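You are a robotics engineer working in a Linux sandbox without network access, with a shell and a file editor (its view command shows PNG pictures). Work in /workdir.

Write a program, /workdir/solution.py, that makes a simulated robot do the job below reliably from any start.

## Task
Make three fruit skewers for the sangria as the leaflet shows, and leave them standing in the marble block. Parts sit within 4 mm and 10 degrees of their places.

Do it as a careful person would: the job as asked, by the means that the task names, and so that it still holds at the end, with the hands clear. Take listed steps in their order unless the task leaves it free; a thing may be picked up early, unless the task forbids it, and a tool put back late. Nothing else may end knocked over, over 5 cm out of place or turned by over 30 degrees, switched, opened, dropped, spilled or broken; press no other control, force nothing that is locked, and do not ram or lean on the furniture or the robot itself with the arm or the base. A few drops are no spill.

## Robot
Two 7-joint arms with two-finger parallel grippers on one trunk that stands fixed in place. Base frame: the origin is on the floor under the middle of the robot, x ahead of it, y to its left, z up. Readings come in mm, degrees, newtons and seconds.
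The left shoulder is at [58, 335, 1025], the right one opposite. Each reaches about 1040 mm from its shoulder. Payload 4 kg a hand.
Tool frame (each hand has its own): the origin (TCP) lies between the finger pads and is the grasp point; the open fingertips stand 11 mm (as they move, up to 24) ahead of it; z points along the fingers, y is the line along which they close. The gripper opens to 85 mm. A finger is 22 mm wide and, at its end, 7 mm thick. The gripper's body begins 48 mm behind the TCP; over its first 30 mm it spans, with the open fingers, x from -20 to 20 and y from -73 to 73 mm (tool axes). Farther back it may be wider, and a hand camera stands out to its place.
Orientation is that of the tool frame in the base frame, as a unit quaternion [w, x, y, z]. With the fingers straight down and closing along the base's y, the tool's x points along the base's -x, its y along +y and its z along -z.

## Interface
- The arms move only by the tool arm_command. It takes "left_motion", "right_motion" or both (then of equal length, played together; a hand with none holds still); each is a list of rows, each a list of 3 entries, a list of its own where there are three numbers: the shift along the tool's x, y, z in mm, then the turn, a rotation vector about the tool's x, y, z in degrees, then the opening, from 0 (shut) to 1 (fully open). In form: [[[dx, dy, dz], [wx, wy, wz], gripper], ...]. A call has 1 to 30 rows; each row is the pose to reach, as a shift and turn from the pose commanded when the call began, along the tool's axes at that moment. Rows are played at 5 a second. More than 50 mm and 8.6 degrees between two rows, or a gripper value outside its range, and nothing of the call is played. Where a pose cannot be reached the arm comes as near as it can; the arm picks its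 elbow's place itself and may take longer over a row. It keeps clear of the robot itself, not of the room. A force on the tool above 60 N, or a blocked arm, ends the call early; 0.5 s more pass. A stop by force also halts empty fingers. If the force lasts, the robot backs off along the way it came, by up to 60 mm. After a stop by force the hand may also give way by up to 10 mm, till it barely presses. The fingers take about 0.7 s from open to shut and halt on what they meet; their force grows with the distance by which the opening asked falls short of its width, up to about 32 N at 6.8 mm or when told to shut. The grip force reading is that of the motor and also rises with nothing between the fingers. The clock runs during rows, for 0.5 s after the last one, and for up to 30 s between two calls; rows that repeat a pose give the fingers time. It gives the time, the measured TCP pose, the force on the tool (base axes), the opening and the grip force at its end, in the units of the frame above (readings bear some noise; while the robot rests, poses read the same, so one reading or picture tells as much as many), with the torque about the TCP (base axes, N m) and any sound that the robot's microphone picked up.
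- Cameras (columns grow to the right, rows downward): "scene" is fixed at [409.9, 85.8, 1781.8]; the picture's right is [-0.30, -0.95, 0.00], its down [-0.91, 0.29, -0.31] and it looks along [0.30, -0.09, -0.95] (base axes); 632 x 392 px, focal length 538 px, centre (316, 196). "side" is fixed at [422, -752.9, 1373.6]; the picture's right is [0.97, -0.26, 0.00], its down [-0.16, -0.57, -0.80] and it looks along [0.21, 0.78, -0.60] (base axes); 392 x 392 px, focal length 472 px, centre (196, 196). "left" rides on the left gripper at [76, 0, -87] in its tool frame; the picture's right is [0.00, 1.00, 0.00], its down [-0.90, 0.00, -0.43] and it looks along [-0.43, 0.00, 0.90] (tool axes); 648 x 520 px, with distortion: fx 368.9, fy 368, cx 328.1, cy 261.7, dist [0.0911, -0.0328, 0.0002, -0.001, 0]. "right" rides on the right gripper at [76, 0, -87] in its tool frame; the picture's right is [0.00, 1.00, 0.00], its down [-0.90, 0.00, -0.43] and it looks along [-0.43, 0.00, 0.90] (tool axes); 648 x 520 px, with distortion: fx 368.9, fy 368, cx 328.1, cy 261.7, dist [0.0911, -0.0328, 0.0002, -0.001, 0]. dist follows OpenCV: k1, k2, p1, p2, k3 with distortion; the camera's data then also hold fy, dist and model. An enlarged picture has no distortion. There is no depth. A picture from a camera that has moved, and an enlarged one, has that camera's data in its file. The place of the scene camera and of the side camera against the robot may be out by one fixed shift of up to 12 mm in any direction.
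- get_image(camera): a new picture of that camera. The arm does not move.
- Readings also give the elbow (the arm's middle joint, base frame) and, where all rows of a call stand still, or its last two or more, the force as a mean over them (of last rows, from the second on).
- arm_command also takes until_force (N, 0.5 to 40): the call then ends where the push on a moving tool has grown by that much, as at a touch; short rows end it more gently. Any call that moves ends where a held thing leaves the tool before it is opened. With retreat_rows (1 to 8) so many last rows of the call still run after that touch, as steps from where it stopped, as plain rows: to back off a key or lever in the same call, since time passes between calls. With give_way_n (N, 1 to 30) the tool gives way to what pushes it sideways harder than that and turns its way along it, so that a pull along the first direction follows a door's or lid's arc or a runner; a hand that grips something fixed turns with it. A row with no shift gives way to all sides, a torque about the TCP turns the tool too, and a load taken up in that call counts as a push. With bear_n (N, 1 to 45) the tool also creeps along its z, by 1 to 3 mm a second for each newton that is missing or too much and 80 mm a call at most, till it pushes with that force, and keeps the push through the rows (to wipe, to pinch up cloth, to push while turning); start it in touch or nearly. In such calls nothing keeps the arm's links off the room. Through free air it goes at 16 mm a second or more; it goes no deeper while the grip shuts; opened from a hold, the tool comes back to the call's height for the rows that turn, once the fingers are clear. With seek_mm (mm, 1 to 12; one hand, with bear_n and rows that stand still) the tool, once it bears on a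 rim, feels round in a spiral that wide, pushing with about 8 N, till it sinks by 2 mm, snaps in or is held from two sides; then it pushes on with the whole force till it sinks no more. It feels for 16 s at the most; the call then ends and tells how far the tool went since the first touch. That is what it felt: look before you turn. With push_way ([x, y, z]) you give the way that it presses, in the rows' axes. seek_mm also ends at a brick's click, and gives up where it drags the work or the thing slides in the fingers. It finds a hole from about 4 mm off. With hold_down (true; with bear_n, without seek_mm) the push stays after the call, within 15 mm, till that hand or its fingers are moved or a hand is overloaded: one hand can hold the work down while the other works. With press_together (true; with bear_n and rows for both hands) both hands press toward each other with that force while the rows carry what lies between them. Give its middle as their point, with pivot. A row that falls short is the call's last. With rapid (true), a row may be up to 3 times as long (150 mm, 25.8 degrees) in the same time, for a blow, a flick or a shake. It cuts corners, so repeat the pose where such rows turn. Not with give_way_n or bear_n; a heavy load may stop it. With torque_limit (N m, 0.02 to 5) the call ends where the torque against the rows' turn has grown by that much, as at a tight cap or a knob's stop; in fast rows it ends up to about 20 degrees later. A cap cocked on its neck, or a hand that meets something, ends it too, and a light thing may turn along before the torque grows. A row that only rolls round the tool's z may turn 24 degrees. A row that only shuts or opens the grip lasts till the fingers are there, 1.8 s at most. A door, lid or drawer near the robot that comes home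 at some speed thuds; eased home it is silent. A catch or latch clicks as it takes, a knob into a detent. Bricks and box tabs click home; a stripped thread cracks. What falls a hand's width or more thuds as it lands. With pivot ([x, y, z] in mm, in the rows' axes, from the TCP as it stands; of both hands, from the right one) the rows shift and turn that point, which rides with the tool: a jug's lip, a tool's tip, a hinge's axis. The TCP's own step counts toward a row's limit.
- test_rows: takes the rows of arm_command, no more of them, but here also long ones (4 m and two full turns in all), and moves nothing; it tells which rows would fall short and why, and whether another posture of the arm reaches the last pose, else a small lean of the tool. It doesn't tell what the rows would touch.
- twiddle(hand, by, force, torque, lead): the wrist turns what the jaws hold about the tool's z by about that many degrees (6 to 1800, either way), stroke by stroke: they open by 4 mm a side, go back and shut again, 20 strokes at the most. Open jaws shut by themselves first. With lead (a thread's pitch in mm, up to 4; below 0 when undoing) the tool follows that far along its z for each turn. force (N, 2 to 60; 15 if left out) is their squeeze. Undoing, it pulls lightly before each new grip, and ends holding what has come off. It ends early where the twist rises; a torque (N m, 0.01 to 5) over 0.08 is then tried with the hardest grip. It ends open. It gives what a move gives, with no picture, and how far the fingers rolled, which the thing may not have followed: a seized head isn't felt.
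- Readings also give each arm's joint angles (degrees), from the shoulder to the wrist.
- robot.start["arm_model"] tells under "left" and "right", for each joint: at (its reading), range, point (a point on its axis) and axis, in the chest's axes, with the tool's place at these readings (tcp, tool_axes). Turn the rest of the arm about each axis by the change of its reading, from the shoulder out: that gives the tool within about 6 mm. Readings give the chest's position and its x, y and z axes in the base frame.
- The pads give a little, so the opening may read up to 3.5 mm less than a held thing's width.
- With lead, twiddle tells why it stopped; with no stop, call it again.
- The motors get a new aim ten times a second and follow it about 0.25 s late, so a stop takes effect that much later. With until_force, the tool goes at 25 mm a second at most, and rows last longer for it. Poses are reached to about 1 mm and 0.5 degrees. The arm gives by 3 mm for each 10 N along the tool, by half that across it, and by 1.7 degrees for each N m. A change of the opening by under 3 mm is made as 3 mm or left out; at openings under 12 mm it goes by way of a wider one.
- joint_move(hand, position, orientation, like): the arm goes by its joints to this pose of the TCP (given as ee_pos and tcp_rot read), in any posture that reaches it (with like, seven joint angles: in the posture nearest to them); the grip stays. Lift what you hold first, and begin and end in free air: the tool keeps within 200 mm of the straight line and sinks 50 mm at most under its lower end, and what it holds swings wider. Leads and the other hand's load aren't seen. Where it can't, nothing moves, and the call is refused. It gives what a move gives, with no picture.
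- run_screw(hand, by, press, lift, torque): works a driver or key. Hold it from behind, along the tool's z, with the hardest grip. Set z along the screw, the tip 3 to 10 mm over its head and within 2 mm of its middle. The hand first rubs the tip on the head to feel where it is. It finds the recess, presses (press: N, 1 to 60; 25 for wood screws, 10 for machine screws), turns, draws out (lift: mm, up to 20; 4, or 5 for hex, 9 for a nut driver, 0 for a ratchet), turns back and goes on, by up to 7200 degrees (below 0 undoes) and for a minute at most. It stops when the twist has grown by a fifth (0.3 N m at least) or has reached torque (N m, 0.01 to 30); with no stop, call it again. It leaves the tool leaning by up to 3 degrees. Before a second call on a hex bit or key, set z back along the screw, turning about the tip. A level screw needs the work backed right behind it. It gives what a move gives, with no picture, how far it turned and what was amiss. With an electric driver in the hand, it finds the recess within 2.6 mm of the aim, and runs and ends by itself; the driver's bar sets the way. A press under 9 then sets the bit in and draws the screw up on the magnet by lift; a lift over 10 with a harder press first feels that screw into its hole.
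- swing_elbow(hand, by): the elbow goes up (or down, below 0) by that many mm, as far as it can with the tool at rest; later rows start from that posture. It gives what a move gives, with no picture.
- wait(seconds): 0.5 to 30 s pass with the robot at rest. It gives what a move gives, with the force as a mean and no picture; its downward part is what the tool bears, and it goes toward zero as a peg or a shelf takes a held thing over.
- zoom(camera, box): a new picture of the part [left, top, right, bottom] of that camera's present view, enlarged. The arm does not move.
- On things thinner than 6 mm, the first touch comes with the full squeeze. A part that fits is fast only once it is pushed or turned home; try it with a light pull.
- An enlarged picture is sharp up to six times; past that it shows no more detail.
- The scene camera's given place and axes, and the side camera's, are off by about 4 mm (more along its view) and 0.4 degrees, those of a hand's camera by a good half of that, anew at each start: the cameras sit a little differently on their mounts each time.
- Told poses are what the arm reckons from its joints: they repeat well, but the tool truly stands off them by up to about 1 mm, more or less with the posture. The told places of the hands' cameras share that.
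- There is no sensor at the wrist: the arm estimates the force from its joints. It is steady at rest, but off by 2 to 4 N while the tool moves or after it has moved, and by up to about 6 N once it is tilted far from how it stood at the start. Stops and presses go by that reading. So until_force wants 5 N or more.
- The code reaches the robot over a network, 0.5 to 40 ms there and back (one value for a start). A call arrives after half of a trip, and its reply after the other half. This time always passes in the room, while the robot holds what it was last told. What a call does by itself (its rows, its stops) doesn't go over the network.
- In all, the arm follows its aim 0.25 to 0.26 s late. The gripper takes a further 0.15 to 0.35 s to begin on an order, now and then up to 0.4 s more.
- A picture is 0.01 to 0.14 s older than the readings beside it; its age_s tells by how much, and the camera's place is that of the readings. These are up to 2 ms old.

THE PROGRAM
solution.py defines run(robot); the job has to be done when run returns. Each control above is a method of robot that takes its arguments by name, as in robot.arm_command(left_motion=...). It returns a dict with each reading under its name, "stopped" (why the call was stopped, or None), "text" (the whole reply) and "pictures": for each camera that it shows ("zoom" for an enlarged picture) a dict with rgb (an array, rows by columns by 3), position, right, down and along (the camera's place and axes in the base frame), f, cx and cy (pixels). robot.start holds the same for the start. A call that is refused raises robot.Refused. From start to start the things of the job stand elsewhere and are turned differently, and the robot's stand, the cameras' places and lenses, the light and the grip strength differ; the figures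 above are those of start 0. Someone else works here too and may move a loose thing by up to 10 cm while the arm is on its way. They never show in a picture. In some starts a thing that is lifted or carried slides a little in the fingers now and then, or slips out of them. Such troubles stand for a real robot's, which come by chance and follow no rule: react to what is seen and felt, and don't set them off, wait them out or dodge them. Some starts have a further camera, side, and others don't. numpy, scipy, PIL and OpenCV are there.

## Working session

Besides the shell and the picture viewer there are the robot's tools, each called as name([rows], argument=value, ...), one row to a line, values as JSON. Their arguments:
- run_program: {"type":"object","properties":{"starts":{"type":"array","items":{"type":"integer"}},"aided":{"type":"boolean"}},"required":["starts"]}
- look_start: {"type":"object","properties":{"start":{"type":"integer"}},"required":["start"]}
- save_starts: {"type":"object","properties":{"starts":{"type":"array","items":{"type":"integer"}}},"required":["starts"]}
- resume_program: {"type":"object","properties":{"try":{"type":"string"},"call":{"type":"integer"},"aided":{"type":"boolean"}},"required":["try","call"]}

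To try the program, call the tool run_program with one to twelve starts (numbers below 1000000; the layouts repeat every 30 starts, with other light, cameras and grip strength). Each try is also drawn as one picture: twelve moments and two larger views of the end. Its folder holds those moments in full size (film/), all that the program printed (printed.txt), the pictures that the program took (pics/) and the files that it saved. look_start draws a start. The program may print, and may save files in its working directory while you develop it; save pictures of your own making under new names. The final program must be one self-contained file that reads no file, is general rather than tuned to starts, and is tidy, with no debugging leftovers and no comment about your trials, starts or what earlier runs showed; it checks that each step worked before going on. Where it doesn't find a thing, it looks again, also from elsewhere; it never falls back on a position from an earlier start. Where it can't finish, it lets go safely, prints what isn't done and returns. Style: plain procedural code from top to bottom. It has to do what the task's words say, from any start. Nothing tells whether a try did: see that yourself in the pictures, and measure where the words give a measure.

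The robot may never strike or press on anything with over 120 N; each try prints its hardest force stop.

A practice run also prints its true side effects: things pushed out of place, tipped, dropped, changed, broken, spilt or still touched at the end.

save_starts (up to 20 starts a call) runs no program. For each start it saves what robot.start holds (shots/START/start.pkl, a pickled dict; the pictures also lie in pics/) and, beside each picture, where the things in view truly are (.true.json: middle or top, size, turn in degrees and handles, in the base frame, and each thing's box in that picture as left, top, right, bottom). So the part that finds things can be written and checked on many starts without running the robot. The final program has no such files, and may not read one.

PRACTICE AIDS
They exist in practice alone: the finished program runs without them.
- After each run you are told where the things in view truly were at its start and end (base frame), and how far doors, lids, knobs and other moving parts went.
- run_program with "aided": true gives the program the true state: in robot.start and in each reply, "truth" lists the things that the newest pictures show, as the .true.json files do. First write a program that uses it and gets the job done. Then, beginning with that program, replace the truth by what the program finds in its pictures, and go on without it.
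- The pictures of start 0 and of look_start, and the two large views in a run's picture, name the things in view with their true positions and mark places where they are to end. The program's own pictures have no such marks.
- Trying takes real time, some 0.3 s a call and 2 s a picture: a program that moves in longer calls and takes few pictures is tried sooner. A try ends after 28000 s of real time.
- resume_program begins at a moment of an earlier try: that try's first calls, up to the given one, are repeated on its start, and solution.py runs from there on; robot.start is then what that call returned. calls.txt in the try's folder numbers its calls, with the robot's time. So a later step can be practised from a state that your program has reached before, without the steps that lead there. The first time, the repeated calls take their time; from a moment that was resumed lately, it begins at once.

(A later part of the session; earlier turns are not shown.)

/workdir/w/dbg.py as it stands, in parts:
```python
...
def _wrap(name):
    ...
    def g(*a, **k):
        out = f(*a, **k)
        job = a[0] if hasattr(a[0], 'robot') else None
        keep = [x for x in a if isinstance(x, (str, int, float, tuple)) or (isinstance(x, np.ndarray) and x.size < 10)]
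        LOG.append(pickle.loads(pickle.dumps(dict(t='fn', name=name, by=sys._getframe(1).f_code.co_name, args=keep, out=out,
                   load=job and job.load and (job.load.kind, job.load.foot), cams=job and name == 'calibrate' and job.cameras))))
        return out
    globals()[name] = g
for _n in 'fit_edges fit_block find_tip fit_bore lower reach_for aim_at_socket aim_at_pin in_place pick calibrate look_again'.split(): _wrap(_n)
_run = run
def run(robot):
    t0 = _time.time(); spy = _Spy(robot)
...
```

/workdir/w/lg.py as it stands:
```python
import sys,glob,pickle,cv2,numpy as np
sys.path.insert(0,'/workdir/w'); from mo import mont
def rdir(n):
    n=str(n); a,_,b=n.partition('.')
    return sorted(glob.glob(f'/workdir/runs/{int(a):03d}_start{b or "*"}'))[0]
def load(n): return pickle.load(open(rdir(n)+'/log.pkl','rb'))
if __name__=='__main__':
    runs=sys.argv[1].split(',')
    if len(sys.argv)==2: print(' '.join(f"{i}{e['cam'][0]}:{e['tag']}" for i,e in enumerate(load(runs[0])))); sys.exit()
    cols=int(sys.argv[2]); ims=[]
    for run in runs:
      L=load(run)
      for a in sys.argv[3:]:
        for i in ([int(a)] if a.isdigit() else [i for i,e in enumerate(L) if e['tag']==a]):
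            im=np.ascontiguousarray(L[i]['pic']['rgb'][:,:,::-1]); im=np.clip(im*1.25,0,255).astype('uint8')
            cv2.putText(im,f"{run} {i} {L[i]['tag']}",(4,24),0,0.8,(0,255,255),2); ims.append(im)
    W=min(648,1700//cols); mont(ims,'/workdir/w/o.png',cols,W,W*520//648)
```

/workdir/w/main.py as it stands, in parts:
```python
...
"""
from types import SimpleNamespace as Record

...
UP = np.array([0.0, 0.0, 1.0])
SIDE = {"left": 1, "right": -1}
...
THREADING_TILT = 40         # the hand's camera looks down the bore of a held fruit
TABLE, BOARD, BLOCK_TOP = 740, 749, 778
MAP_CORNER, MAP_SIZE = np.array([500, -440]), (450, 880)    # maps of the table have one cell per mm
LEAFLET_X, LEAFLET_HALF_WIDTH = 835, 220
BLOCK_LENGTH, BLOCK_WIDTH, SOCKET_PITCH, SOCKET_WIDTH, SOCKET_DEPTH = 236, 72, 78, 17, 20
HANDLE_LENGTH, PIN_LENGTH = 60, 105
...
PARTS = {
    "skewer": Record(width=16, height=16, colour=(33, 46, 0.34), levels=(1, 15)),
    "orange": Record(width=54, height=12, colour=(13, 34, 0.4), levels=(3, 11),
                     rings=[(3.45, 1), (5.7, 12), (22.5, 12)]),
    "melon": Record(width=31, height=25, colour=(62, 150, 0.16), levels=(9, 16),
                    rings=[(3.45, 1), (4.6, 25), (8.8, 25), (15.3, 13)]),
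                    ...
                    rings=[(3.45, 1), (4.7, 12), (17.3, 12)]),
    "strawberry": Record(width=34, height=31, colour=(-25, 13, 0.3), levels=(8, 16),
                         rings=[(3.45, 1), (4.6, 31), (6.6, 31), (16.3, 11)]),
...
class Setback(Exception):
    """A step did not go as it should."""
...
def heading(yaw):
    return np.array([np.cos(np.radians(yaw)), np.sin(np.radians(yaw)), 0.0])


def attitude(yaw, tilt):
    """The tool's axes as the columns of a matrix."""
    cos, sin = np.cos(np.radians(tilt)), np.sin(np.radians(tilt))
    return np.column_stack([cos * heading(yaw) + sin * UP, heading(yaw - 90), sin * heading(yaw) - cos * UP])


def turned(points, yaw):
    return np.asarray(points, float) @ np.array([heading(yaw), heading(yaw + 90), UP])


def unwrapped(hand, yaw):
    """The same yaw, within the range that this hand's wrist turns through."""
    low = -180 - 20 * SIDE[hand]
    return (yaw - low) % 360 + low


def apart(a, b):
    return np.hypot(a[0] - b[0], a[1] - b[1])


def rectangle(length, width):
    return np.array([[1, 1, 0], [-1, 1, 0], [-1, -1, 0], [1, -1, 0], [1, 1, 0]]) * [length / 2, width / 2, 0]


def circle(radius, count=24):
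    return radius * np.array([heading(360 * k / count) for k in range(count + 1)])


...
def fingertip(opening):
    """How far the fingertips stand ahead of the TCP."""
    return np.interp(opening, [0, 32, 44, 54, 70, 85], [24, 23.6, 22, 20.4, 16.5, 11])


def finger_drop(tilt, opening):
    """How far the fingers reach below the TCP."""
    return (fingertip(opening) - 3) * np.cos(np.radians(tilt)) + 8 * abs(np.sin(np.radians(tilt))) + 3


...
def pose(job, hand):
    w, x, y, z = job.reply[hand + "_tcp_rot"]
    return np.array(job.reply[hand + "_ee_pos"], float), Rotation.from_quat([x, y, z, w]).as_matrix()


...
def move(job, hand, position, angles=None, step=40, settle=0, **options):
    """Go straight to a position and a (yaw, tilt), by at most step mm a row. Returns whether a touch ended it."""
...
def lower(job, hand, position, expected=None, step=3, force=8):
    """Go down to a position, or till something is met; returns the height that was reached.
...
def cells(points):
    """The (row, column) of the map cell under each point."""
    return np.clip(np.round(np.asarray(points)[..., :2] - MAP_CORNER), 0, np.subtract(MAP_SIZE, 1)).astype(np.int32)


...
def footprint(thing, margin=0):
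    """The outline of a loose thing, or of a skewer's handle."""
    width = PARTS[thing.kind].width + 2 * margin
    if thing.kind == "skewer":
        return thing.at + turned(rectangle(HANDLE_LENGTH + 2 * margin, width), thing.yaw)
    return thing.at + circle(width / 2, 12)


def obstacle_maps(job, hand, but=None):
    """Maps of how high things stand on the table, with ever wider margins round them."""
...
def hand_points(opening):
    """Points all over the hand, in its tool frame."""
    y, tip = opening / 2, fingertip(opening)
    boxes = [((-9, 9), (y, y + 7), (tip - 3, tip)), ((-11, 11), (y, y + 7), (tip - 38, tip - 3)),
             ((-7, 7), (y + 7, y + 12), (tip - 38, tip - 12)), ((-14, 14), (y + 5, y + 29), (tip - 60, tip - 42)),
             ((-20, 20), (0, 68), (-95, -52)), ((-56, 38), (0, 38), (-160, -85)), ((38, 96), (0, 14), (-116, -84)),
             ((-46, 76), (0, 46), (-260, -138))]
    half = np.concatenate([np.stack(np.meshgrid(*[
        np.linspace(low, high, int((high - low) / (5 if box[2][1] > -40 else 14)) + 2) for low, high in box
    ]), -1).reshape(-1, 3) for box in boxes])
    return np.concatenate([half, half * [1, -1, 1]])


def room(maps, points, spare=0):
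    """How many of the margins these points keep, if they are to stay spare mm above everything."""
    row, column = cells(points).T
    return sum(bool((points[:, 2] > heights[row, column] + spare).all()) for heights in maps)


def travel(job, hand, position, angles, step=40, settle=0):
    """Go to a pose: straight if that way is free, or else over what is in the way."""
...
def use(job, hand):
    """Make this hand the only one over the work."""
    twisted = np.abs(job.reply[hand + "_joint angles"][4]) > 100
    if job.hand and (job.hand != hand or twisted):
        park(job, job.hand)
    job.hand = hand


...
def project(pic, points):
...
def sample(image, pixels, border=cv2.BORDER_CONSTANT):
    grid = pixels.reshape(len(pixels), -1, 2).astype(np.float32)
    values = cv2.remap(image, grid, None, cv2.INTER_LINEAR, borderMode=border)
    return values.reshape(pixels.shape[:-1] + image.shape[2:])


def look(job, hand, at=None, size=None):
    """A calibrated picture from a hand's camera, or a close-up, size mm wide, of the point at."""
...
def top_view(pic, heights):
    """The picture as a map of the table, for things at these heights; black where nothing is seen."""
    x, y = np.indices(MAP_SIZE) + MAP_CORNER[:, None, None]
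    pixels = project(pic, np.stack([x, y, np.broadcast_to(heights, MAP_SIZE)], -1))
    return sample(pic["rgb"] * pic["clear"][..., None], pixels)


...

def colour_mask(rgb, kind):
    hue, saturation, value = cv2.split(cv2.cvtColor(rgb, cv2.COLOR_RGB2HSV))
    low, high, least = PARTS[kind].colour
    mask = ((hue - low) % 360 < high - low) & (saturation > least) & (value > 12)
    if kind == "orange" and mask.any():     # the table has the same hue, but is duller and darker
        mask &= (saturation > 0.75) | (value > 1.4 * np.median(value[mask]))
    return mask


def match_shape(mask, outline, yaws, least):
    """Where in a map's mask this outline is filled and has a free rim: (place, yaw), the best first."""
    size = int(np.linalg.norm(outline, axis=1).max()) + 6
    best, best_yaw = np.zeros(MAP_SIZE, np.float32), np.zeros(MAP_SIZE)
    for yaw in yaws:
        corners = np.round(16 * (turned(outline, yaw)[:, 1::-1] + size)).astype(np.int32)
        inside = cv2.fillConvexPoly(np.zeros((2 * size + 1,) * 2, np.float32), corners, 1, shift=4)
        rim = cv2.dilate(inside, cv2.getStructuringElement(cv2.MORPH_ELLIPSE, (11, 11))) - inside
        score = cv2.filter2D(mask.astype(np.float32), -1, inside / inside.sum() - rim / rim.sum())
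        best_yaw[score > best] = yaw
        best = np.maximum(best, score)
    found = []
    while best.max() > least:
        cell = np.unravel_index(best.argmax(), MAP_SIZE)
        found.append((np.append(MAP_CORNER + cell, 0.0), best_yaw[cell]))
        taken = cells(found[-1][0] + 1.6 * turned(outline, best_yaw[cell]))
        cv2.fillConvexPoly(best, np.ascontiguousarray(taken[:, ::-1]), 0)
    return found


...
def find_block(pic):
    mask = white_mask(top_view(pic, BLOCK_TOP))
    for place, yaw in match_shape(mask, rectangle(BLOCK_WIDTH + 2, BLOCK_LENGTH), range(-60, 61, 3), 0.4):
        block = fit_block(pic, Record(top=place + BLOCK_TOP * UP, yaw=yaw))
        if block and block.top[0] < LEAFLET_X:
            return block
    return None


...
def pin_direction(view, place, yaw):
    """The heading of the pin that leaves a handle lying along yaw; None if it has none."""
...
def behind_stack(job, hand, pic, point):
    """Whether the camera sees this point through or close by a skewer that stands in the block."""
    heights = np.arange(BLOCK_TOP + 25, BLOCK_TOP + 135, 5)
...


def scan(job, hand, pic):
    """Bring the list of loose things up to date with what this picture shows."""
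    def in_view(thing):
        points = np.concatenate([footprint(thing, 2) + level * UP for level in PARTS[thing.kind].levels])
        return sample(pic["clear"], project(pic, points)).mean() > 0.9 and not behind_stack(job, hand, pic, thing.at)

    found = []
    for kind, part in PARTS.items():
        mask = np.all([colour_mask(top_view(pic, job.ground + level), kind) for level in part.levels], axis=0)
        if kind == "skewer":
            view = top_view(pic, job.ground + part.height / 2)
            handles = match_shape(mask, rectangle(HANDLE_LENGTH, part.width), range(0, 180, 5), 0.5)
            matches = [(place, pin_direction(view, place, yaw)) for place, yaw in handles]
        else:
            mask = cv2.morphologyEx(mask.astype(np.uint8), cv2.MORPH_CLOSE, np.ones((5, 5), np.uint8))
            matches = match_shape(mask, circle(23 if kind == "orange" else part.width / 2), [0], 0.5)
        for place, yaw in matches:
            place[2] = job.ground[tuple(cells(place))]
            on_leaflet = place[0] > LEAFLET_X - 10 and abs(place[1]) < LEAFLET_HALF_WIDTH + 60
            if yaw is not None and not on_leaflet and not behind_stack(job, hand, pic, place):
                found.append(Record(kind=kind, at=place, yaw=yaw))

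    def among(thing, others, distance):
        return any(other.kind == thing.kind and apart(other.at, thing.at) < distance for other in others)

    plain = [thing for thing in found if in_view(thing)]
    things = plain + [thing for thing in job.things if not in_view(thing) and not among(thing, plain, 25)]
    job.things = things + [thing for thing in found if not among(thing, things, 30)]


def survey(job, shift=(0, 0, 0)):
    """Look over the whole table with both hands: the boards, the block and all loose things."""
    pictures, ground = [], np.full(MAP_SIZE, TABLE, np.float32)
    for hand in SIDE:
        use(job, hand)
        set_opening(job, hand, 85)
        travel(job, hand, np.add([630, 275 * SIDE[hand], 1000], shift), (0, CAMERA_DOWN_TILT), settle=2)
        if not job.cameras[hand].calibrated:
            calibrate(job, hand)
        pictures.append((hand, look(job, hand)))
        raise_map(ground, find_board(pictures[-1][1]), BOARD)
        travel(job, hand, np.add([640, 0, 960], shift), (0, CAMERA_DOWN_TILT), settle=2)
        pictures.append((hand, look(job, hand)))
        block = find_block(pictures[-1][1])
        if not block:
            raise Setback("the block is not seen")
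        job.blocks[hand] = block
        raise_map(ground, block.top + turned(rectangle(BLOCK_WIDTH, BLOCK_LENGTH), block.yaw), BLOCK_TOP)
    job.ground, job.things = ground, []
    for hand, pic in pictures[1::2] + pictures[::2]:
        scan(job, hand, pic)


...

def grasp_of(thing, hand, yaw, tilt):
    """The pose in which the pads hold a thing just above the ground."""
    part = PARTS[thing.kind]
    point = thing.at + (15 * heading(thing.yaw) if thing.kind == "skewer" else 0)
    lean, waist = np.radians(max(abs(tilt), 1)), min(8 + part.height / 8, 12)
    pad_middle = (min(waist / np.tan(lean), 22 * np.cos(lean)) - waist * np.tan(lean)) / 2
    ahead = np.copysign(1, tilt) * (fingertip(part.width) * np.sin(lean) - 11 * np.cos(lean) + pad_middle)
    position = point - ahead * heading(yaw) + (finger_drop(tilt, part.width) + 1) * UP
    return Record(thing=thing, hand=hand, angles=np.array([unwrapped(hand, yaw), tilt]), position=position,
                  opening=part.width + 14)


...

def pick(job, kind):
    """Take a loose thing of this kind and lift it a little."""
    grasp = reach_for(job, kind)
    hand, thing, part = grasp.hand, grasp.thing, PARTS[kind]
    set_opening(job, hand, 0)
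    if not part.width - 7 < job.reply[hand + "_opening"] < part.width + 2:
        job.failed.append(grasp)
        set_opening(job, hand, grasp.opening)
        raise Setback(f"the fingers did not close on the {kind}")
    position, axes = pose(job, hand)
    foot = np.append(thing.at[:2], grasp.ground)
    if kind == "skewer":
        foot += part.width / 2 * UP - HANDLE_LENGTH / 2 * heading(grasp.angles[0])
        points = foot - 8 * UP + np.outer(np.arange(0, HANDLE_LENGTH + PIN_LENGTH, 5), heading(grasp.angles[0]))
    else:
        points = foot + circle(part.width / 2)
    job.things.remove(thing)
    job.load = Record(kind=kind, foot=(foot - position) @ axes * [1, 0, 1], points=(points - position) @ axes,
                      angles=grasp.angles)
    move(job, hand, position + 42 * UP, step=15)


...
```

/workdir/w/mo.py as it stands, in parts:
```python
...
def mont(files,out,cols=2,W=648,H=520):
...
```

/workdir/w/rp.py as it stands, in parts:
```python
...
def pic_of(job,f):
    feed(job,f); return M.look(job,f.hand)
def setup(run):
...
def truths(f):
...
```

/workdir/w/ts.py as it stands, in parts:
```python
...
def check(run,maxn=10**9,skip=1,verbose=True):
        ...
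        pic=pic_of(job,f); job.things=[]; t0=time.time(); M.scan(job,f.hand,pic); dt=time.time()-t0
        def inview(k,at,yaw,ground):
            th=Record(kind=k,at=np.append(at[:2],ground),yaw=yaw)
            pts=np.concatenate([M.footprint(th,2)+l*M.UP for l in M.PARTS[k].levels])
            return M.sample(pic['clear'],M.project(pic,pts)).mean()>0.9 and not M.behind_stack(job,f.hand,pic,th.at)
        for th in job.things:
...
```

```bash
cd /workdir; python3 - <<'E'
s=open('w/main.py').read()
s=s.replace('''    """The picture as a map of the table, for things at these heights; black where nothing is seen."""
    x, y = np.indices(MAP_SIZE) + MAP_CORNER[:, None, None]
    pixels = project(pic, np.stack([x, y, np.broadcast_to(heights, MAP_SIZE)], -1))
    return sample(pic["rgb"] * pic["clear"][..., None], pixels)
''','''    """The picture as a map of the table, for things at these heights; black where it is hidden or seen too slantwise."""
    x, y = np.indices(MAP_SIZE) + MAP_CORNER[:, None, None]
    pixels = project(pic, np.stack([x, y, np.broadcast_to(heights, MAP_SIZE)], -1))
    near = apart((x, y), pic["position"]) < 110 + 0.8 * (pic["position"][2] - TABLE)
    return sample(pic["rgb"] * pic["clear"][..., None], pixels) * near[..., None]
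''')
s=s.replace('''        score = cv2.filter2D(mask.astype(np.float32), -1, inside / inside.sum() - rim / rim.sum())
''','''        kernel = inside / inside.sum() - rim / rim.sum()
        score = cv2.filter2D(mask.astype(np.float32), -1, kernel, borderType=cv2.BORDER_CONSTANT)
''')
s=s.replace('''    while best.max() > least:
''','''    while best.max() > least and len(found) < 8:
''')
s=s.replace('''        points = np.concatenate([footprint(thing, 2) + level * UP for level in PARTS[thing.kind].levels])
        return sample(pic["clear"], project(pic, points)).mean() > 0.9 and not behind_stack(job, hand, pic, thing.at)

    found = []
''','''        return seen[tuple(cells(footprint(thing, 2)).T)].mean() > 0.9 and not behind_stack(job, hand, pic, thing.at)

    seen = np.all([top_view(pic, job.ground + level).any(axis=2) for level in (1, 15)], axis=0)
    found = []
''')
open('w/main.py','w').write(s)
s=open('w/ts.py').read()
s=s.replace('''            pts=np.concatenate([M.footprint(th,2)+l*M.UP for l in M.PARTS[k].levels])
            return M.sample(pic['clear'],M.project(pic,pts)).mean()>0.9 and''','''            return S[tuple(M.cells(M.footprint(th,2)).T)].mean()>0.9 and''')
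s=s.replace("        def inview","        S=np.all([M.top_view(pic,job.ground+l).any(axis=2) for l in (1,15)],axis=0)\n        def inview")
open('w/ts.py','w').write(s)
E
cd w; timeout 100 python3 ts.py 9.2 50; timeout 400 python3 ts.py 7.1,7.3,7.4,7.5,7.6
```

```text
9.2 3 survey/calibrate err skewer [580.   0. 740.] [-0.3 -5.4] 176 474
9.2 12 survey err orange [552. 100. 740.] [-49. 322.] 0 364
9.2 14 pick/reach_for/look_again err orange [559.  89. 740.] [-42. 311.] 0 236
9.2 16 pick/reach_for/look_again err skewer [680.   7. 740.] [-19.5   7.1] 24 145
9.2 16 pick/reach_for/look_again err orange [558.  97. 740.] [-43. 319.] 0 236
9.2 68 pick/reach_for/look_again err orange [570.  82. 740.] [-31. 304.] 0 241
9.2 70 pick/reach_for/look_again err orange [568.  82. 740.] [-33. 304.] 0 235
9.2 75 pick/reach_for/look_again err skewer [638. -26. 740.] [0.5 1.2] -9 126
   ('lemon', np.False_) 13 mean [-0.1 -0.3  0. ] std [0.7 0.8 0. ]
   ('melon', np.False_) 13 mean [0.2 0.2 0. ] std [0.5 0.5 0. ]
   ('orange', np.False_) 6 mean [0.8 1.3 0. ] std [1.1 1.4 0. ]
   ('skewer', np.False_) 20 mean [ 0.3 -0.1  0.2] std [0.9 1.1 0.4]
   ('skewer', np.True_) 16 mean [0.6 0.4 0.3] std [0.4 1.  0.3]
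   ('strawberry', np.False_) 7 mean [-0.3 -0.4  0. ] std [0.7 0.7 0. ]
dt 0.8760251998901367
7.1 0 survey err skewer [633.  10. 740.] [ 6.6 27.3] 0 458
7.1 5 fingers MISS orange [ 587. -245.  755.] 288
7.1 10 skhover err skewer [687.  37. 740.] [  2.3 -25.4] 0 172
   ('lemon', np.False_) 7 mean [0.7 1.  0. ] std [1.7 2.  0. ]
   ('melon', np.False_) 8 mean [1.8 2.4 0. ] std [1.3 1.1 0. ]
   ('orange', np.False_) 5 mean [-1.  0.  0.] std [0.6 1.3 0. ]
   ('skewer', np.False_) 9 mean [ 2.1  1.1 -0.3] std [1.9 0.9 0.3]
   ('skewer', np.True_) 4 mean [ 1.4  0.9 -0.4] std [1.9 0.4 0.2]
   ('strawberry', np.False_) 5 mean [-0.8  0.4  0. ] std [1.2 1.  0. ]
dt 0.8584213256835938
7.3 5 fingers MISS orange [ 588. -227.  755.] 291
7.3 8 skhover MISS skewer [560.2  34.2 748. ] 188
   ('lemon', np.False_) 6 mean [ 0.  -1.2  0. ] std [0.6 0.4 0. ]
   ('melon', np.False_) 6 mean [ 0.  -1.2  0. ] std [0.6 0.4 0. ]
   ('orange', np.False_) 5 mean [0.4 0.6 0. ] std [1. 1. 0.]
   ('skewer', np.False_) 7 mean [-0.1 -0.8  0.1] std [0.8 0.8 0.5]
   ('skewer', np.True_) 2 mean [ 0.9 -0.   0.2] std [0.  0.5 0.2]
   ('strawberry', np.False_) 6 mean [-0.3 -0.5  0. ] std [1.2 1.3 0. ]
dt 0.9135446548461914
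7.4 1 survey ERR strawberry [ 750. -330.  749.] [-5.  2.] 0 397
7.4 8 skhover err orange [580.  79. 740.] [ -4. 303.] 0 260
   ('lemon', np.False_) 6 mean [-1.7 -0.7  0. ] std [1.4 1.1 0. ]
   ('melon', np.False_) 6 mean [ 0.3 -1.5  0. ] std [0.7 0.5 0. ]
   ('orange', np.False_) 6 mean [-2.  1.  0.] std [1.5 1.3 0. ]
   ('skewer', np.False_) 8 mean [-0.7 -0.4 -0.1] std [1.  1.3 0.7]
   ('skewer', np.True_) 4 mean [-1.3  0.3  0.1] std [0.4 0.8 0.2]
   ('strawberry', np.False_) 6 mean [-2.3 -0.2  0. ] std [1.6 1.1 0. ]
dt 0.9504249095916748
7.5 8 skhover MISS skewer [558.3  72.9 748. ] 192
   ('lemon', np.False_) 7 mean [ 0.6 -1.4  0. ] std [0.5 1.  0. ]
   ('melon', np.False_) 8 mean [ 1.5 -1.4  0. ] std [0.5 1.  0. ]
   ('orange', np.False_) 5 mean [1.4 0.6 0. ] std [1.  0.5 0. ]
   ('skewer', np.False_) 7 mean [ 1.2 -0.8  0.2] std [0.4 1.8 0.4]
   ('skewer', np.True_) 2 mean [0.  1.  0.8] std [0.2 0.5 0.2]
   ('strawberry', np.False_) 6 mean [-0.2 -0.5  0. ] std [1.1 1.1 0. ]
dt 1.010803461074829
7.6 1 survey err skewer [571.  -5. 740.] [  1.2 -30.5] 0 463
7.6 8 skhover err skewer [653.  73. 740.] [ -3.9 -18.5] 0 247
7.6 8 skhover err orange [566. 111. 740.] [-35. 348.] 0 262
   ('lemon', np.False_) 6 mean [-0.3 -0.2  0. ] std [1.6 1.1 0. ]
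   ('melon', np.False_) 6 mean [ 0.5 -1.   0. ] std [0.5 0.  0. ]
   ('orange', np.False_) 6 mean [0.8 1.2 0. ] std [0.7 1.6 0. ]
   ('skewer', np.False_) 9 mean [-0.1 -0.   0. ] std [0.5 0.7 0.4]
   ('skewer', np.True_) 4 mean [-1.7  0.2 -0.1] std [0.3 1.3 1.4]
   ('strawberry', np.False_) 6 mean [-0.8 -0.3  0. ] std [1.1 0.7 0. ]
dt 0.8634684085845947
```

```bash
cd /workdir/w; timeout 200 python3 - <<'E'
from rp import *
ims=[]
for run,n,kind in(('7.1',5,'orange'),('7.3',5,'orange'),('9.2',68,'orange'),('7.3',8,'skewer'),('7.4',1,'strawberry')):
    job,F=setup(run); f=[f for f in F if f.n==n][0]; pic=pic_of(job,f)
    v=M.top_view(pic,job.ground+M.PARTS[kind].levels[0]); m=np.all([M.colour_mask(M.top_view(pic,job.ground+l),kind) for l in M.PARTS[kind].levels],axis=0)
    ys=np.where(v.any(2).any(0))[0]; c=int(np.clip(ys.mean()-250,0,380))
    a=np.clip(v[::-1,c:c+500,::-1][:,::-1]*1.3,0,255).astype('uint8'); b=a.copy(); b[m[::-1,c:c+500][:,::-1]]=(255,0,0); ims+=[a,b]
mont(ims,'o.png',4,400,360)
E
```

```text
(no output)
```

View /workdir/w/o.png

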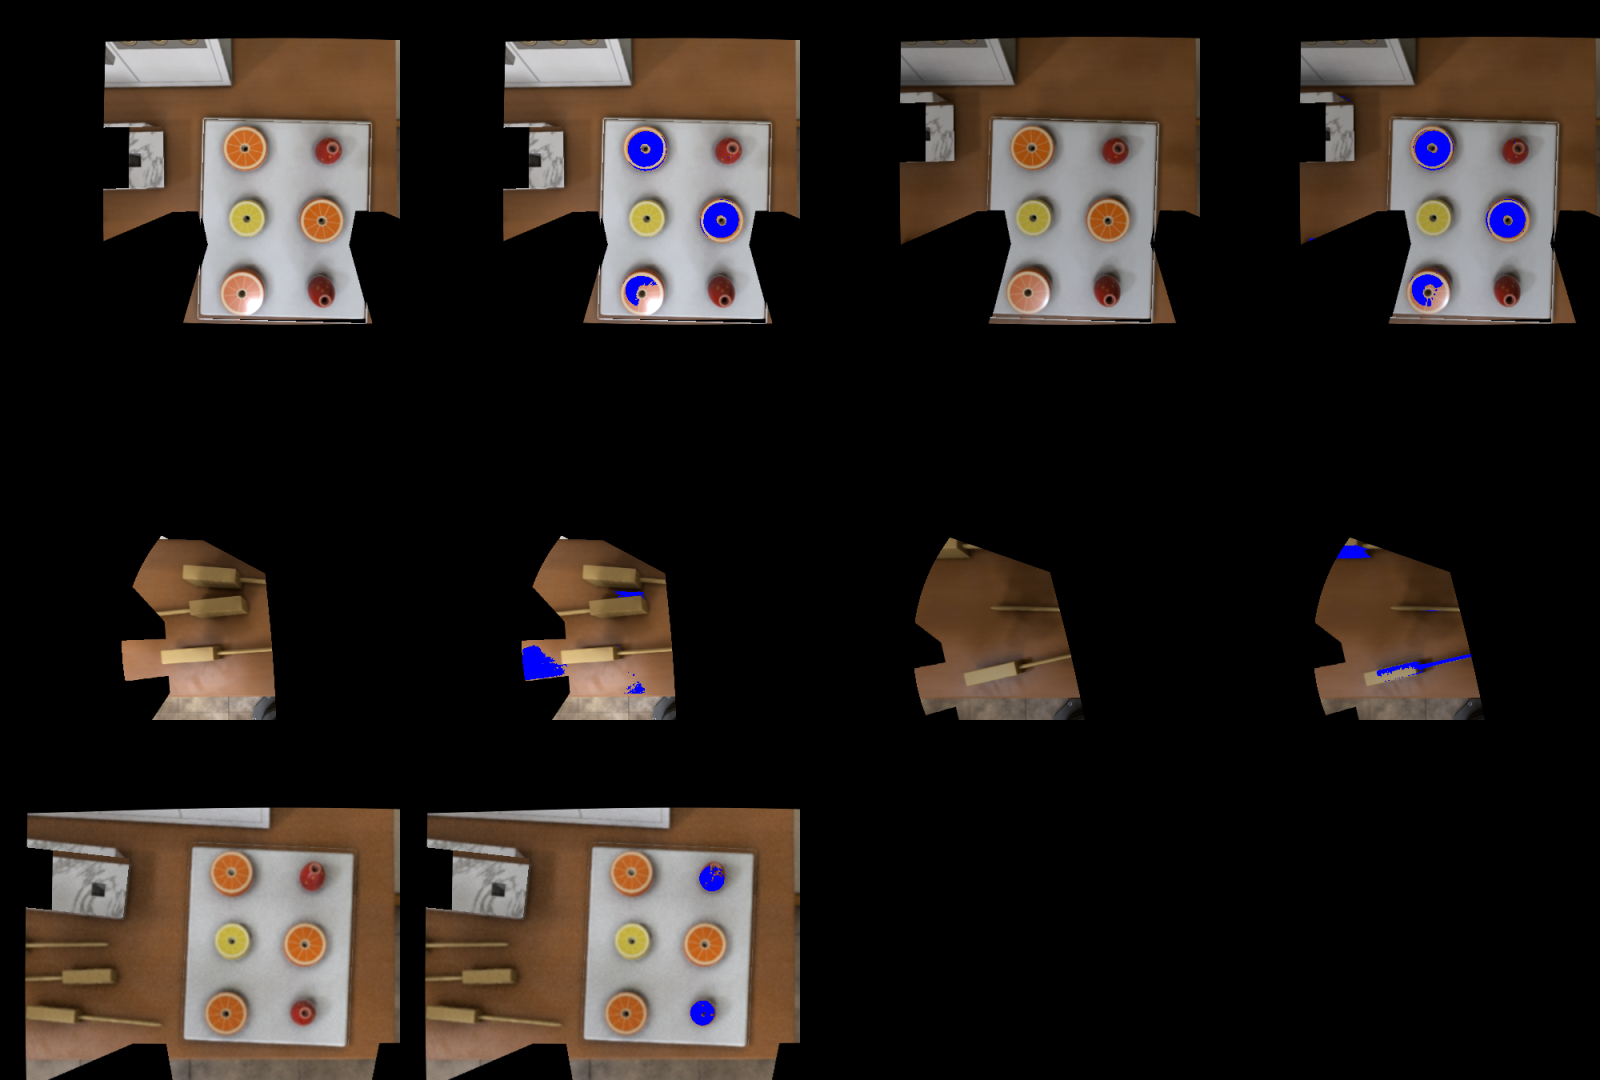

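```bash
cd /workdir/w; timeout 500 python3 - <<'E'
from rp import *
import collections
np.set_printoptions(precision=2)
D=collections.defaultdict(list)
for run in('6.0','7.1','7.2','7.3','7.4','7.5','7.6'):
    try: job,F=setup(run)
    except Exception as e: print(run,'setup',e); continue
    for f in F:
        if f.zoom or not any(k in f.tag for k in('survey','hover','middle','fingers','pre')): continue
        pic=pic_of(job,f); hsv=cv2.cvtColor(pic['rgb'],cv2.COLOR_RGB2HSV)
        for t in truths(f):
            if t.at[2]>790 or M.apart(t.at,pic['position'])>110+0.8*(pic['position'][2]-740): continue
            top=t.raw['foot_top_z'][1]
            if t.kind=='skewer': pts=np.append(t.at[:2],top)+M.turned([[x,y,0] for x in range(-24,25,6) for y in(-3,3)],t.yaw)
            elif t.kind in('orange','lemon'): pts=np.append(t.at[:2],top)+M.circle(12)
            else: pts=np.append(t.at[:2],top-8)+M.circle(9)
            px=M.project(pic,pts)
            if M.sample(pic['clear'],px).mean()<1: continue
            v=M.sample(hsv,px,cv2.BORDER_REPLICATE); v[:,0]=(v[:,0]+60)%360-60
            D[t.kind].append([*np.percentile(v[:,0],[25,75]),*np.percentile(v[:,1],[25,75])])
            if t.kind=='skewer':
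                px=M.project(pic,np.append(t.at[:2],740)+M.turned([[x,y,0] for x in range(50,100,6) for y in(-18,18)],t.yaw))
                if M.sample(pic['clear'],px).mean()==1:
                    v=M.sample(hsv,px,cv2.BORDER_REPLICATE); D['table'].append([*np.percentile(v[:,0],[25,75]),*np.percentile(v[:,1],[25,75])])
for k,v in D.items():
    v=np.array(v); print(k,len(v),'Hlo',np.sort(v[:,0])[:6],'Hhi',np.sort(v[:,1])[-6:],'Slo',np.sort(v[:,2])[:8],'Smed',np.median(v[:,2]).round(2),'Shi',np.sort(v[:,3])[-4:])
E
```

```text
6.0 setup 'NoneType' object has no attribute 'top'
skewer 77 Hlo [35.81 35.98 36.09 36.55 36.98 37.3 ] Hhi [40.58 40.64 40.7  40.73 40.84 40.86] Slo [0.31 0.33 0.37 0.39 0.39 0.4  0.4  0.4 ] Smed 0.47 Shi [0.51 0.52 0.52 0.54]
melon 42 Hlo [77.85 78.17 78.37 79.28 79.35 79.35] Hhi [85.02 85.04 85.49 85.85 85.99 88.12] Slo [0.27 0.31 0.32 0.32 0.32 0.33 0.33 0.33] Smed 0.34 Shi [0.41 0.41 0.42 0.42]
lemon 39 Hlo [49.41 49.8  49.91 50.1  50.11 50.16] Hhi [52.14 52.15 52.15 52.17 52.27 52.32] Slo [0.58 0.59 0.6  0.61 0.61 0.61 0.62 0.62] Smed 0.63 Shi [0.71 0.71 0.72 0.73]
strawberry 34 Hlo [4.79 4.79 5.04 5.24 5.31 5.38] Hhi [12.63 12.83 12.88 14.03 14.39 15.07] Slo [0.43 0.47 0.48 0.51 0.52 0.54 0.54 0.54] Smed 0.6 Shi [0.84 0.86 0.86 0.87]
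orange 36 Hlo [12.38 16.61 17.81 18.81 19.93 20.88] Hhi [26.38 26.4  26.43 26.6  26.7  26.79] Slo [0.33 0.42 0.46 0.49 0.55 0.56 0.73 0.74] Smed 0.78 Shi [0.9  0.9  0.92 0.94]
table 42 Hlo [23.04 23.41 23.82 23.84 23.98 24.13] Hhi [27.44 27.46 27.49 27.5  27.67 28.28] Slo [0.43 0.46 0.48 0.48 0.49 0.49 0.5  0.5 ] Smed 0.56 Shi [0.65 0.66 0.68 0.68]
```

```bash
cd /workdir; python3 - <<'E'
s=open('w/main.py').read()
a=s.index('def colour_mask'); b=s.index('def match_shape')
s=s[:a]+'''def colour_mask(rgb, kind, on_white=False):
    hue, saturation, value = cv2.split(cv2.cvtColor(rgb, cv2.COLOR_RGB2HSV))
    low, high, least = PARTS[kind].colour
    mask = ((hue - low) % 360 < high - low) & (saturation > least) & (value > 12)
    if kind == "orange" and mask.any():     # the table has the same hue, but is duller and darker
        chroma = saturation * value
        mask &= on_white | (saturation > 0.78) | (chroma > 1.7 * np.median(chroma[mask]))
    return mask


'''+s[b:]
s=s.replace('colour=(33, 46, 0.34)','colour=(33, 46, 0.25)').replace('colour=(13, 34, 0.4)','colour=(12, 35, 0.2)').replace('colour=(-25, 13, 0.3)','colour=(-25, 15, 0.3)')
s=s.replace('''has a free rim: (place, yaw), the best first."""''','''has a free rim: (score, place, yaw), best first."""''')
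s=s.replace('''        found.append((np.append(MAP_CORNER + cell, 0.0), best_yaw[cell]))
        taken = cells(found[-1][0] + 1.6 * turned(outline, best_yaw[cell]))''','''        found.append((best[cell], np.append(MAP_CORNER + cell, 0.0), best_yaw[cell]))
        taken = cells(found[-1][1] + 1.6 * turned(outline, best_yaw[cell]))''')
s=s.replace("    for place, yaw in match_shape(mask, rectangle(BLOCK_WIDTH + 2","    for _, place, yaw in match_shape(mask, rectangle(BLOCK_WIDTH + 2")
a=s.index('def scan(job'); b=s.index('def survey')
s=s[:a]+'''def detect(job, hand, pic):
    """The loose things that a picture shows, wholly or in part."""
    matches = []
    for kind, part in PARTS.items():
        mask = np.all([colour_mask(top_view(pic, job.ground + level), kind, job.ground > TABLE)
                       for level in part.levels], axis=0)
        if kind == "skewer":
            view = top_view(pic, job.ground + part.height / 2)
            handles = match_shape(mask, rectangle(HANDLE_LENGTH, part.width), range(0, 180, 5), 0.5)
            matches += [(score, kind, place, pin_direction(view, place, yaw)) for score, place, yaw in handles]
        else:
            mask = cv2.morphologyEx(mask.astype(np.uint8), cv2.MORPH_CLOSE, np.ones((5, 5), np.uint8))
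            discs = match_shape(mask, circle(part.width / 2 - 1), [0], 0.45)
            matches += [(score, kind, place, yaw) for score, place, yaw in discs]
    found = []
    for _, kind, place, yaw in sorted(matches, key=lambda match: -match[0]):
        place[2] = job.ground[tuple(cells(place))]
        on_leaflet = place[0] > LEAFLET_X - 10 and abs(place[1]) < LEAFLET_HALF_WIDTH + 60
        taken = any(apart(place, other.at) < PARTS[other.kind].width / 2 + 4 for other in found)
        if yaw is not None and not (on_leaflet or taken or behind_stack(job, hand, pic, place)):
            found.append(Record(kind=kind, at=place, yaw=yaw))
    return found


def scan(job, hand, pic):
    """Bring the list of loose things up to date with what this picture shows."""
    def in_view(thing):
        return seen[tuple(cells(footprint(thing, 2)).T)].mean() > 0.9 and not behind_stack(job, hand, pic, thing.at)

    def among(thing, others, distance):
        return any(other.kind == thing.kind and apart(other.at, thing.at) < distance for other in others)

    seen = np.all([top_view(pic, job.ground + level).any(axis=2) for level in (1, 15)], axis=0)
    found = detect(job, hand, pic)
    plain = [thing for thing in found if in_view(thing)]
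    things = plain + [thing for thing in job.things if not in_view(thing) and not among(thing, plain, 25)]
    job.things = things + [thing for thing in found if not among(thing, things, 35)]


'''+s[b:]
open('w/main.py','w').write(s)
E
cd w;  timeout 100 python3 ts.py 9.2 50; timeout 400 python3 ts.py 7.1,7.3,7.4,7.5,7.6 | grep -v "^dt"
```

```text
9.2 3 survey/calibrate err skewer [580.   0. 740.] [-0.3 -5.4] 176 474
9.2 16 pick/reach_for/look_again err skewer [680.   7. 740.] [-19.5   7.1] 24 145
9.2 75 pick/reach_for/look_again err skewer [638. -26. 740.] [0.5 1.2] -9 126
   ('lemon', np.False_) 13 mean [-0.1 -0.1  0. ] std [0.8 1.1 0. ]
   ('melon', np.False_) 13 mean [-0.2  0.2  0. ] std [0.4 0.5 0. ]
   ('orange', np.False_) 6 mean [0.7 0.5 0. ] std [0.5 0.8 0. ]
   ('skewer', np.False_) 20 mean [ 0.3 -0.1  0.2] std [0.9 1.1 0.4]
   ('skewer', np.True_) 16 mean [0.6 0.4 0.3] std [0.4 1.  0.3]
   ('strawberry', np.False_) 7 mean [0.9 0.3 0. ] std [0.8 0.5 0. ]
dt 0.9995431900024414
7.1 0 survey err skewer [633.  10. 740.] [ 6.6 27.3] 0 458
7.1 10 skhover err skewer [687.  37. 740.] [  2.3 -25.4] 0 172
   ('lemon', np.False_) 7 mean [0.6 1.3 0. ] std [1.6 2.1 0. ]
   ('melon', np.False_) 8 mean [1.9 2.2 0. ] std [1.3 1.2 0. ]
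   ('orange', np.False_) 6 mean [-0.2  0.3  0. ] std [2.  0.5 0. ]
   ('skewer', np.False_) 9 mean [ 2.1  1.1 -0.3] std [1.9 0.9 0.3]
   ('skewer', np.True_) 4 mean [ 1.4  0.9 -0.4] std [1.9 0.4 0.2]
   ('strawberry', np.False_) 5 mean [0.  0.8 0. ] std [1.1 0.7 0. ]
   ('lemon', np.False_) 6 mean [-0.2 -0.7  0. ] std [0.4 0.7 0. ]
   ('melon', np.False_) 6 mean [ 0.2 -0.8  0. ] std [0.4 0.4 0. ]
   ('orange', np.False_) 6 mean [0.7 0.2 0. ] std [1.7 0.7 0. ]
   ('skewer', np.False_) 7 mean [-0.1 -0.8  0.1] std [0.8 0.8 0.5]
   ('skewer', np.True_) 3 mean [ 0.5 -0.1  0.2] std [0.5 0.4 0.2]
   ('strawberry', np.False_) 6 mean [ 0.5 -0.2  0. ] std [1.  0.9 0. ]
   ('lemon', np.False_) 6 mean [-0.7 -0.7  0. ] std [1.2 1.1 0. ]
   ('melon', np.False_) 6 mean [ 0.  -1.3  0. ] std [0.8 0.5 0. ]
   ('orange', np.False_) 6 mean [-1.7  0.5  0. ] std [1.5 0.5 0. ]
   ('skewer', np.False_) 8 mean [-0.7 -0.4 -0.1] std [1.  1.3 0.7]
   ('skewer', np.True_) 4 mean [-1.3  0.3  0.1] std [0.4 0.8 0.2]
   ('strawberry', np.False_) 6 mean [-1.5  0.3  0. ] std [1.5 0.7 0. ]
   ('lemon', np.False_) 7 mean [ 0.7 -1.3  0. ] std [1. 1. 0.]
   ('melon', np.False_) 8 mean [ 1.1 -1.5  0. ] std [0.3 0.9 0. ]
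   ('orange', np.False_) 5 mean [0.6 0.  0. ] std [0.5 0.6 0. ]
   ('skewer', np.False_) 7 mean [ 1.2 -0.8  0.2] std [0.4 1.8 0.4]
   ('skewer', np.True_) 3 mean [0.6 0.7 0.3] std [0.8 0.6 0.6]
   ('strawberry', np.False_) 6 mean [ 0.8 -0.3  0. ] std [0.7 0.7 0. ]
7.6 1 survey err skewer [571.  -5. 740.] [  1.2 -30.5] 0 463
7.6 8 skhover err skewer [653.  73. 740.] [ -3.9 -18.5] 0 247
   ('lemon', np.False_) 6 mean [-0.3 -0.3  0. ] std [1.1 1.1 0. ]
   ('melon', np.False_) 6 mean [ 0.7 -0.8  0. ] std [0.5 0.4 0. ]
   ('orange', np.False_) 6 mean [-0.2 -0.2  0. ] std [1.2 0.7 0. ]
   ('skewer', np.False_) 9 mean [-0.1 -0.   0. ] std [0.5 0.7 0.4]
   ('skewer', np.True_) 4 mean [-1.7  0.2 -0.1] std [0.3 1.3 1.4]
   ('strawberry', np.False_) 6 mean [0.2 0.5 0. ] std [1.1 0.5 0. ]
```

```bash
cd /workdir/w; timeout 100 python3 - <<'E'
from v import *
L=load('9.2')
for e in L:
    if e['t']=='call' and e['n'] in(24,46,48,49): print(e['n'],e['r']['text'][:420].replace('\n',' | '),'\n')
E
```

```text
24 time: 56.9 | left_ee_pos: [558.9, 330.6, 998.5] | left_tcp_rot: [0.06, 0.926, -0.334, 0.165] | left_ft_force: [0.5, -1.4, 2.6] | left_moment: [0.25, 0.07, 0.04] | left_opening: 29.9 | left_finger_force: 0.0 | left_joint angles: [-14.3, 19.4, -6.3, 95.8, -16.4, 52.4, 56.9] | left_elbow: [194.0, 370.0, 1421.9] | right_ee_pos: [674.7, -34.2, 779.8] | right_tcp_rot: [0.142, -0.666, 0.72, 0.13] | right_ft_force: [2.8, -0.4, 4.9] | right_moment:  

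46 time: 91.7 | left_ee_pos: [669.4, -33.3, 774.7] | left_tcp_rot: [0.066, -0.676, 0.732, 0.057] | left_ft_force: [1.9, -1.2, 1.8] | left_moment: [0.11, 0.33, 0.06] | left_opening: 29.9 | left_finger_force: 0.0 | left_joint angles: [34.7, 85.0, 15.4, 1.2, -6.4, 98.5, 61.1] | left_elbow: [408.2, 96.2, 1060.0] | right_ee_pos: [561.1, -330.8, 1000.5] | right_tcp_rot: [-0.056, 0.924, 0.34, 0.165] | right_ft_force: [-0.3, -0.9, 2.2] | right_moment: 

48 time: 93.7 | left_ee_pos: [669.5, -33.5, 774.5] | left_tcp_rot: [0.066, -0.675, 0.732, 0.056] | left_ft_force: [1.2, -2.0, 5.4] | left_moment: [0.1, 0.28, 0.1] | left_opening: 29.9 | left_finger_force: 0.5 | left_joint angles: [34.7, 84.9, 15.3, 1.4, -6.4, 98.3, 61.2] | left_elbow: [407.9, 96.0, 1061.0] | left hand out of reach, approached as far as the arm can: row 2 (row 2: joint 4 at its end (1 is at the shoulder); short by 3.0 mm  

49 time: 96.0 | left_ee_pos: [668.1, -31.8, 805.1] | left_tcp_rot: [0.066, -0.675, 0.733, 0.055] | left_ft_force: [2.7, 0.4, -2.1] | left_moment: [0.0, 0.43, -0.04] | left_opening: 29.9 | left_finger_force: 0.0 | left_joint angles: [34.8, 82.4, 24.0, 1.3, -15.0, 100.8, 61.8] | left_elbow: [406.0, 96.9, 1077.9] | left hand out of reach, approached as far as the arm can: row 3 (row 3: joint 4 at its end (1 is at the shoulder); short by 17. 
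```

```bash
cd /workdir; python3 - <<'E'
s=open('w/main.py').read()
s=s.replace("((-7, 7), (y + 7, y + 12), (tip - 38, tip - 12))","((-7, 7), (y + 7, y + 12), (tip - 38, tip - 8))")
a=s.index('def grasp_of'); b=s.index('def pick(job')
s=s[:a]+'''def grasp_of(thing, hand, yaw, tilt, spare):
    """The pose in which the pads, opened spare mm wider than a thing, hold it just above the ground."""
    part = PARTS[thing.kind]
    point = thing.at + (15 * heading(thing.yaw) if thing.kind == "skewer" else 0)
    lean, waist = np.radians(max(abs(tilt), 1)), min(8 + part.height / 8, 12)
    pad_middle = (min(waist / np.tan(lean), 22 * np.cos(lean)) - waist * np.tan(lean)) / 2
    ahead = np.copysign(1, tilt) * (fingertip(part.width) * np.sin(lean) - 11 * np.cos(lean) + pad_middle)
    position = point - ahead * heading(yaw) + (finger_drop(tilt, part.width) + 1) * UP
    return Record(thing=thing, hand=hand, angles=np.array([unwrapped(hand, yaw), tilt]), position=position,
                  opening=part.width + spare)


def strain(grasp):
    """How awkward a grasp is for the arm."""
    side = SIDE[grasp.hand]
    fingers = attitude(*grasp.angles)[:, 2]
    reach = np.linalg.norm(grasp.position + 40 * UP - 310 * fingers - [60, 335 * side, 1025])
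    return (0.5 * max(0, reach - 710) ** 2 + 2 * max(0, 380 - reach) + 4 * max(0, grasp.angles[0] * side - 130)
            + 0.3 * max(0, -side * (grasp.position - 310 * fingers)[1]))


def alike(grasp, other, degrees, distance):
    return (grasp.hand == other.hand and np.linalg.norm(grasp.angles - other.angles) < degrees
            and apart(grasp.thing.at, other.thing.at) < distance)


def choose_grasp(job, kind, last=None):
    """The easiest grasp, with room for the hand, on any loose thing of this kind; the last one while it will do."""
    options = []
    for thing in [thing for thing in job.things if thing.kind == kind]:
        maps = obstacle_maps(job, job.hand, but=thing)
        for (hand, side), spare in product(SIDE.items(), (14, 6)):
            body = hand_points(PARTS[kind].width + spare)
            if kind == "skewer":        # the one nearest to the block goes first, before pins stand there
                ways = [(thing.yaw, tilt, abs(tilt + 22) - thing.at[0] / 5) for tilt in (-28, -22, -16, -10)]
            else:
                ways = [(yaw, THREADING_TILT, abs(yaw + 50 * side) / 5 - thing.at[1] / 20) for yaw in range(-180, 180, 10)]
            for yaw, tilt, cost in ways:
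                grasp = grasp_of(thing, hand, yaw, tilt, spare)
                cost += strain(grasp) + 2 * (14 - spare)
                cost += (400, 60, 20, 5, 0)[room(maps, grasp.position + body @ attitude(yaw, tilt).T, -1)]
                cost += 80 * sum(alike(grasp, failed, 25, 15) for failed in job.failed)
                options.append((cost - 20 * bool(last and alike(grasp, last, 5, 15)), grasp))
    if not options:
        raise Setback(f"no loose {kind} is seen")
    return min(options, key=lambda option: option[0])[1]


def reach_for(job, kind):
    """Bring the open fingers round a thing of this kind, following it if it has been moved."""
    grasp = None
    for _ in range(8):
        planned = choose_grasp(job, kind, grasp)
        hand = planned.hand
        use(job, hand)
        job.opening[hand] = planned.opening
        job.failed.append(planned)
        travel(job, hand, planned.position + 55 * UP, planned.angles, settle=2)
        job.failed.pop()
        scan(job, hand, look(job, hand))
        grasp = choose_grasp(job, kind, planned)
        if not alike(grasp, planned, 5, 7):
            continue
        job.opening[hand] = grasp.opening
        job.failed.append(grasp)
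        move(job, hand, grasp.position + 42 * UP, grasp.angles, settle=1)
        lower(job, hand, grasp.position + 8 * UP, step=5)
        height = lower(job, hand, grasp.position - 9 * UP, grasp.position[2] + 4, step=2)
        if height < grasp.position[2] + 6:
            job.failed.pop()
            grasp.ground = height - finger_drop(grasp.angles[1], grasp.opening)
            grasp.position[2] += grasp.ground - grasp.thing.at[2]
            move(job, hand, grasp.position, settle=1)
            scan(job, hand, look(job, hand))
            for thing in job.things:
                if thing.kind == kind and apart(thing.at, grasp.thing.at) < 4:
                    grasp.thing = thing
                    return grasp
        move(job, hand, pose(job, hand)[0] + 55 * UP, step=20)
    raise Setback(f"the fingers did not get round a {kind}")


'''+s[b:]
s=s.replace("from types import","from itertools import product\nfrom types import")
open('w/main.py','w').write(s)
s=open('w/dbg.py').read()
s=s.replace(" look_again'.split()"," scan choose_grasp'.split()")
s=s.replace("cams=job and","things=job and name == 'scan' and job.things, cams=job and")
s=s.replace("_run = run\n","""MAXSET = 2
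_recover = recover
def recover(job):
    if sys._getframe(1).f_code.co_name == 'add_part':
        job.setbacks = getattr(job, 'setbacks', 0) + 1
        if job.setbacks >= MAXSET: raise KeyError('enough setbacks')
    _recover(job)
_run = run
""")
open('w/dbg.py','w').write(s)
E
cat w/main.py w/dbg.py > solution.py; python3 -c "
import ast;ast.parse(open('/workdir/solution.py').read())"
```

```text
(no output)
```

run_program(starts=[2], aided=true)

```text
start 2: the program ran to its end; ended at 350 s after 200 calls; force stops 0; side effects: none; picture: runs/010_start2/film.png
truly, at the start (base frame, mm): marble block middle [761.0, -11.0, 759.0], turned -91.0 degrees; bamboo skewer middle [584.0, -47.0, 748.0], turned 94.0 degrees; orange wheel middle [776.0, -242.0, 755.0], turned 34.0 degrees; melon ball middle [583.0, 284.0, 761.0], turned 155.0 degrees; lemon wheel middle [755.0, 283.0, 755.0], turned -16.0 degrees; cored strawberry middle [595.0, -318.0, 764.0], turned -116.0 degrees; bamboo skewer middle [635.0, 24.0, 748.0], turned -82.0 degrees; orange wheel middle [601.0, -222.0, 755.0], turned -16.0 degrees; melon ball middle [667.0, 285.0, 761.0], turned -39.0 degrees; lemon wheel middle [668.0, 187.0, 755.0], turned -82.0 degrees; cored strawberry middle [585.0, 191.0, 764.0], turned 135.0 degrees; bamboo skewer middle [687.0, 13.0, 748.0], turned 86.0 degrees; orange wheel middle [680.0, -327.0, 755.0], turned -31.0 degrees; melon ball middle [754.0, 190.0, 761.0], turned 107.0 degrees; lemon wheel middle [691.0, -237.0, 755.0], turned 72.0 degrees; cored strawberry middle [764.0, -342.0, 764.0], turned -121.0 degrees
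truly, at the end (base frame, mm): marble block middle [761.0, -11.0, 759.0], turned -91.0 degrees; bamboo skewer middle [760.0, -89.0, 840.0], turned -1.0 degrees; orange wheel middle [776.0, -242.0, 755.0], turned 34.0 degrees; melon ball middle [583.0, 284.0, 761.0], turned 155.0 degrees; lemon wheel middle [755.0, 283.0, 755.0], turned -16.0 degrees; cored strawberry middle [595.0, -318.0, 764.0], turned -116.0 degrees; bamboo skewer middle [762.0, -11.0, 840.0], turned -1.0 degrees; orange wheel middle [739.0, 66.0, 802.0], turned 48.0 degrees; melon ball middle [667.0, 285.0, 761.0], turned -39.0 degrees; lemon wheel middle [668.0, 187.0, 755.0], turned -82.0 degrees; cored strawberry middle [585.0, 191.0, 764.0], turned 135.0 degrees; bamboo skewer middle [768.0, 68.0, 841.0], turned -1.0 degrees; orange wheel middle [680.0, -327.0, 755.0], turned -31.0 degrees; melon ball middle [754.0, 190.0, 761.0], turned 107.0 degrees; lemon wheel middle [691.0, -237.0, 755.0], turned 72.0 degrees; cored strawberry middle [764.0, -342.0, 764.0], turned -121.0 degrees
Setback with the orange for socket 1: the orange does not go onto the pin.
The orange is not seen in its place.
Traceback (most recent call last):
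  File "solution.py", line 905, in run
    try: _run(spy)
         ~~~~^^^^^
  File "solution.py", line 853, in run
    if len(stack) == step and add_part(job, kind, index):
                              ~~~~~~~~^^^^^^^^^^^^^^^^^^
  File "solution.py", line 829, in add_part
    recover(job)
    ~~~~~~~^^^^^
  File "solution.py", line 899, in recover
    if job.setbacks >= MAXSET: raise KeyError('enough setbacks')
                               ^^^^^^^^^^^^^^^^^^^^^^^^^^^^^^^^^
KeyError: 'enough setbacks'
calls 200 real 159
```

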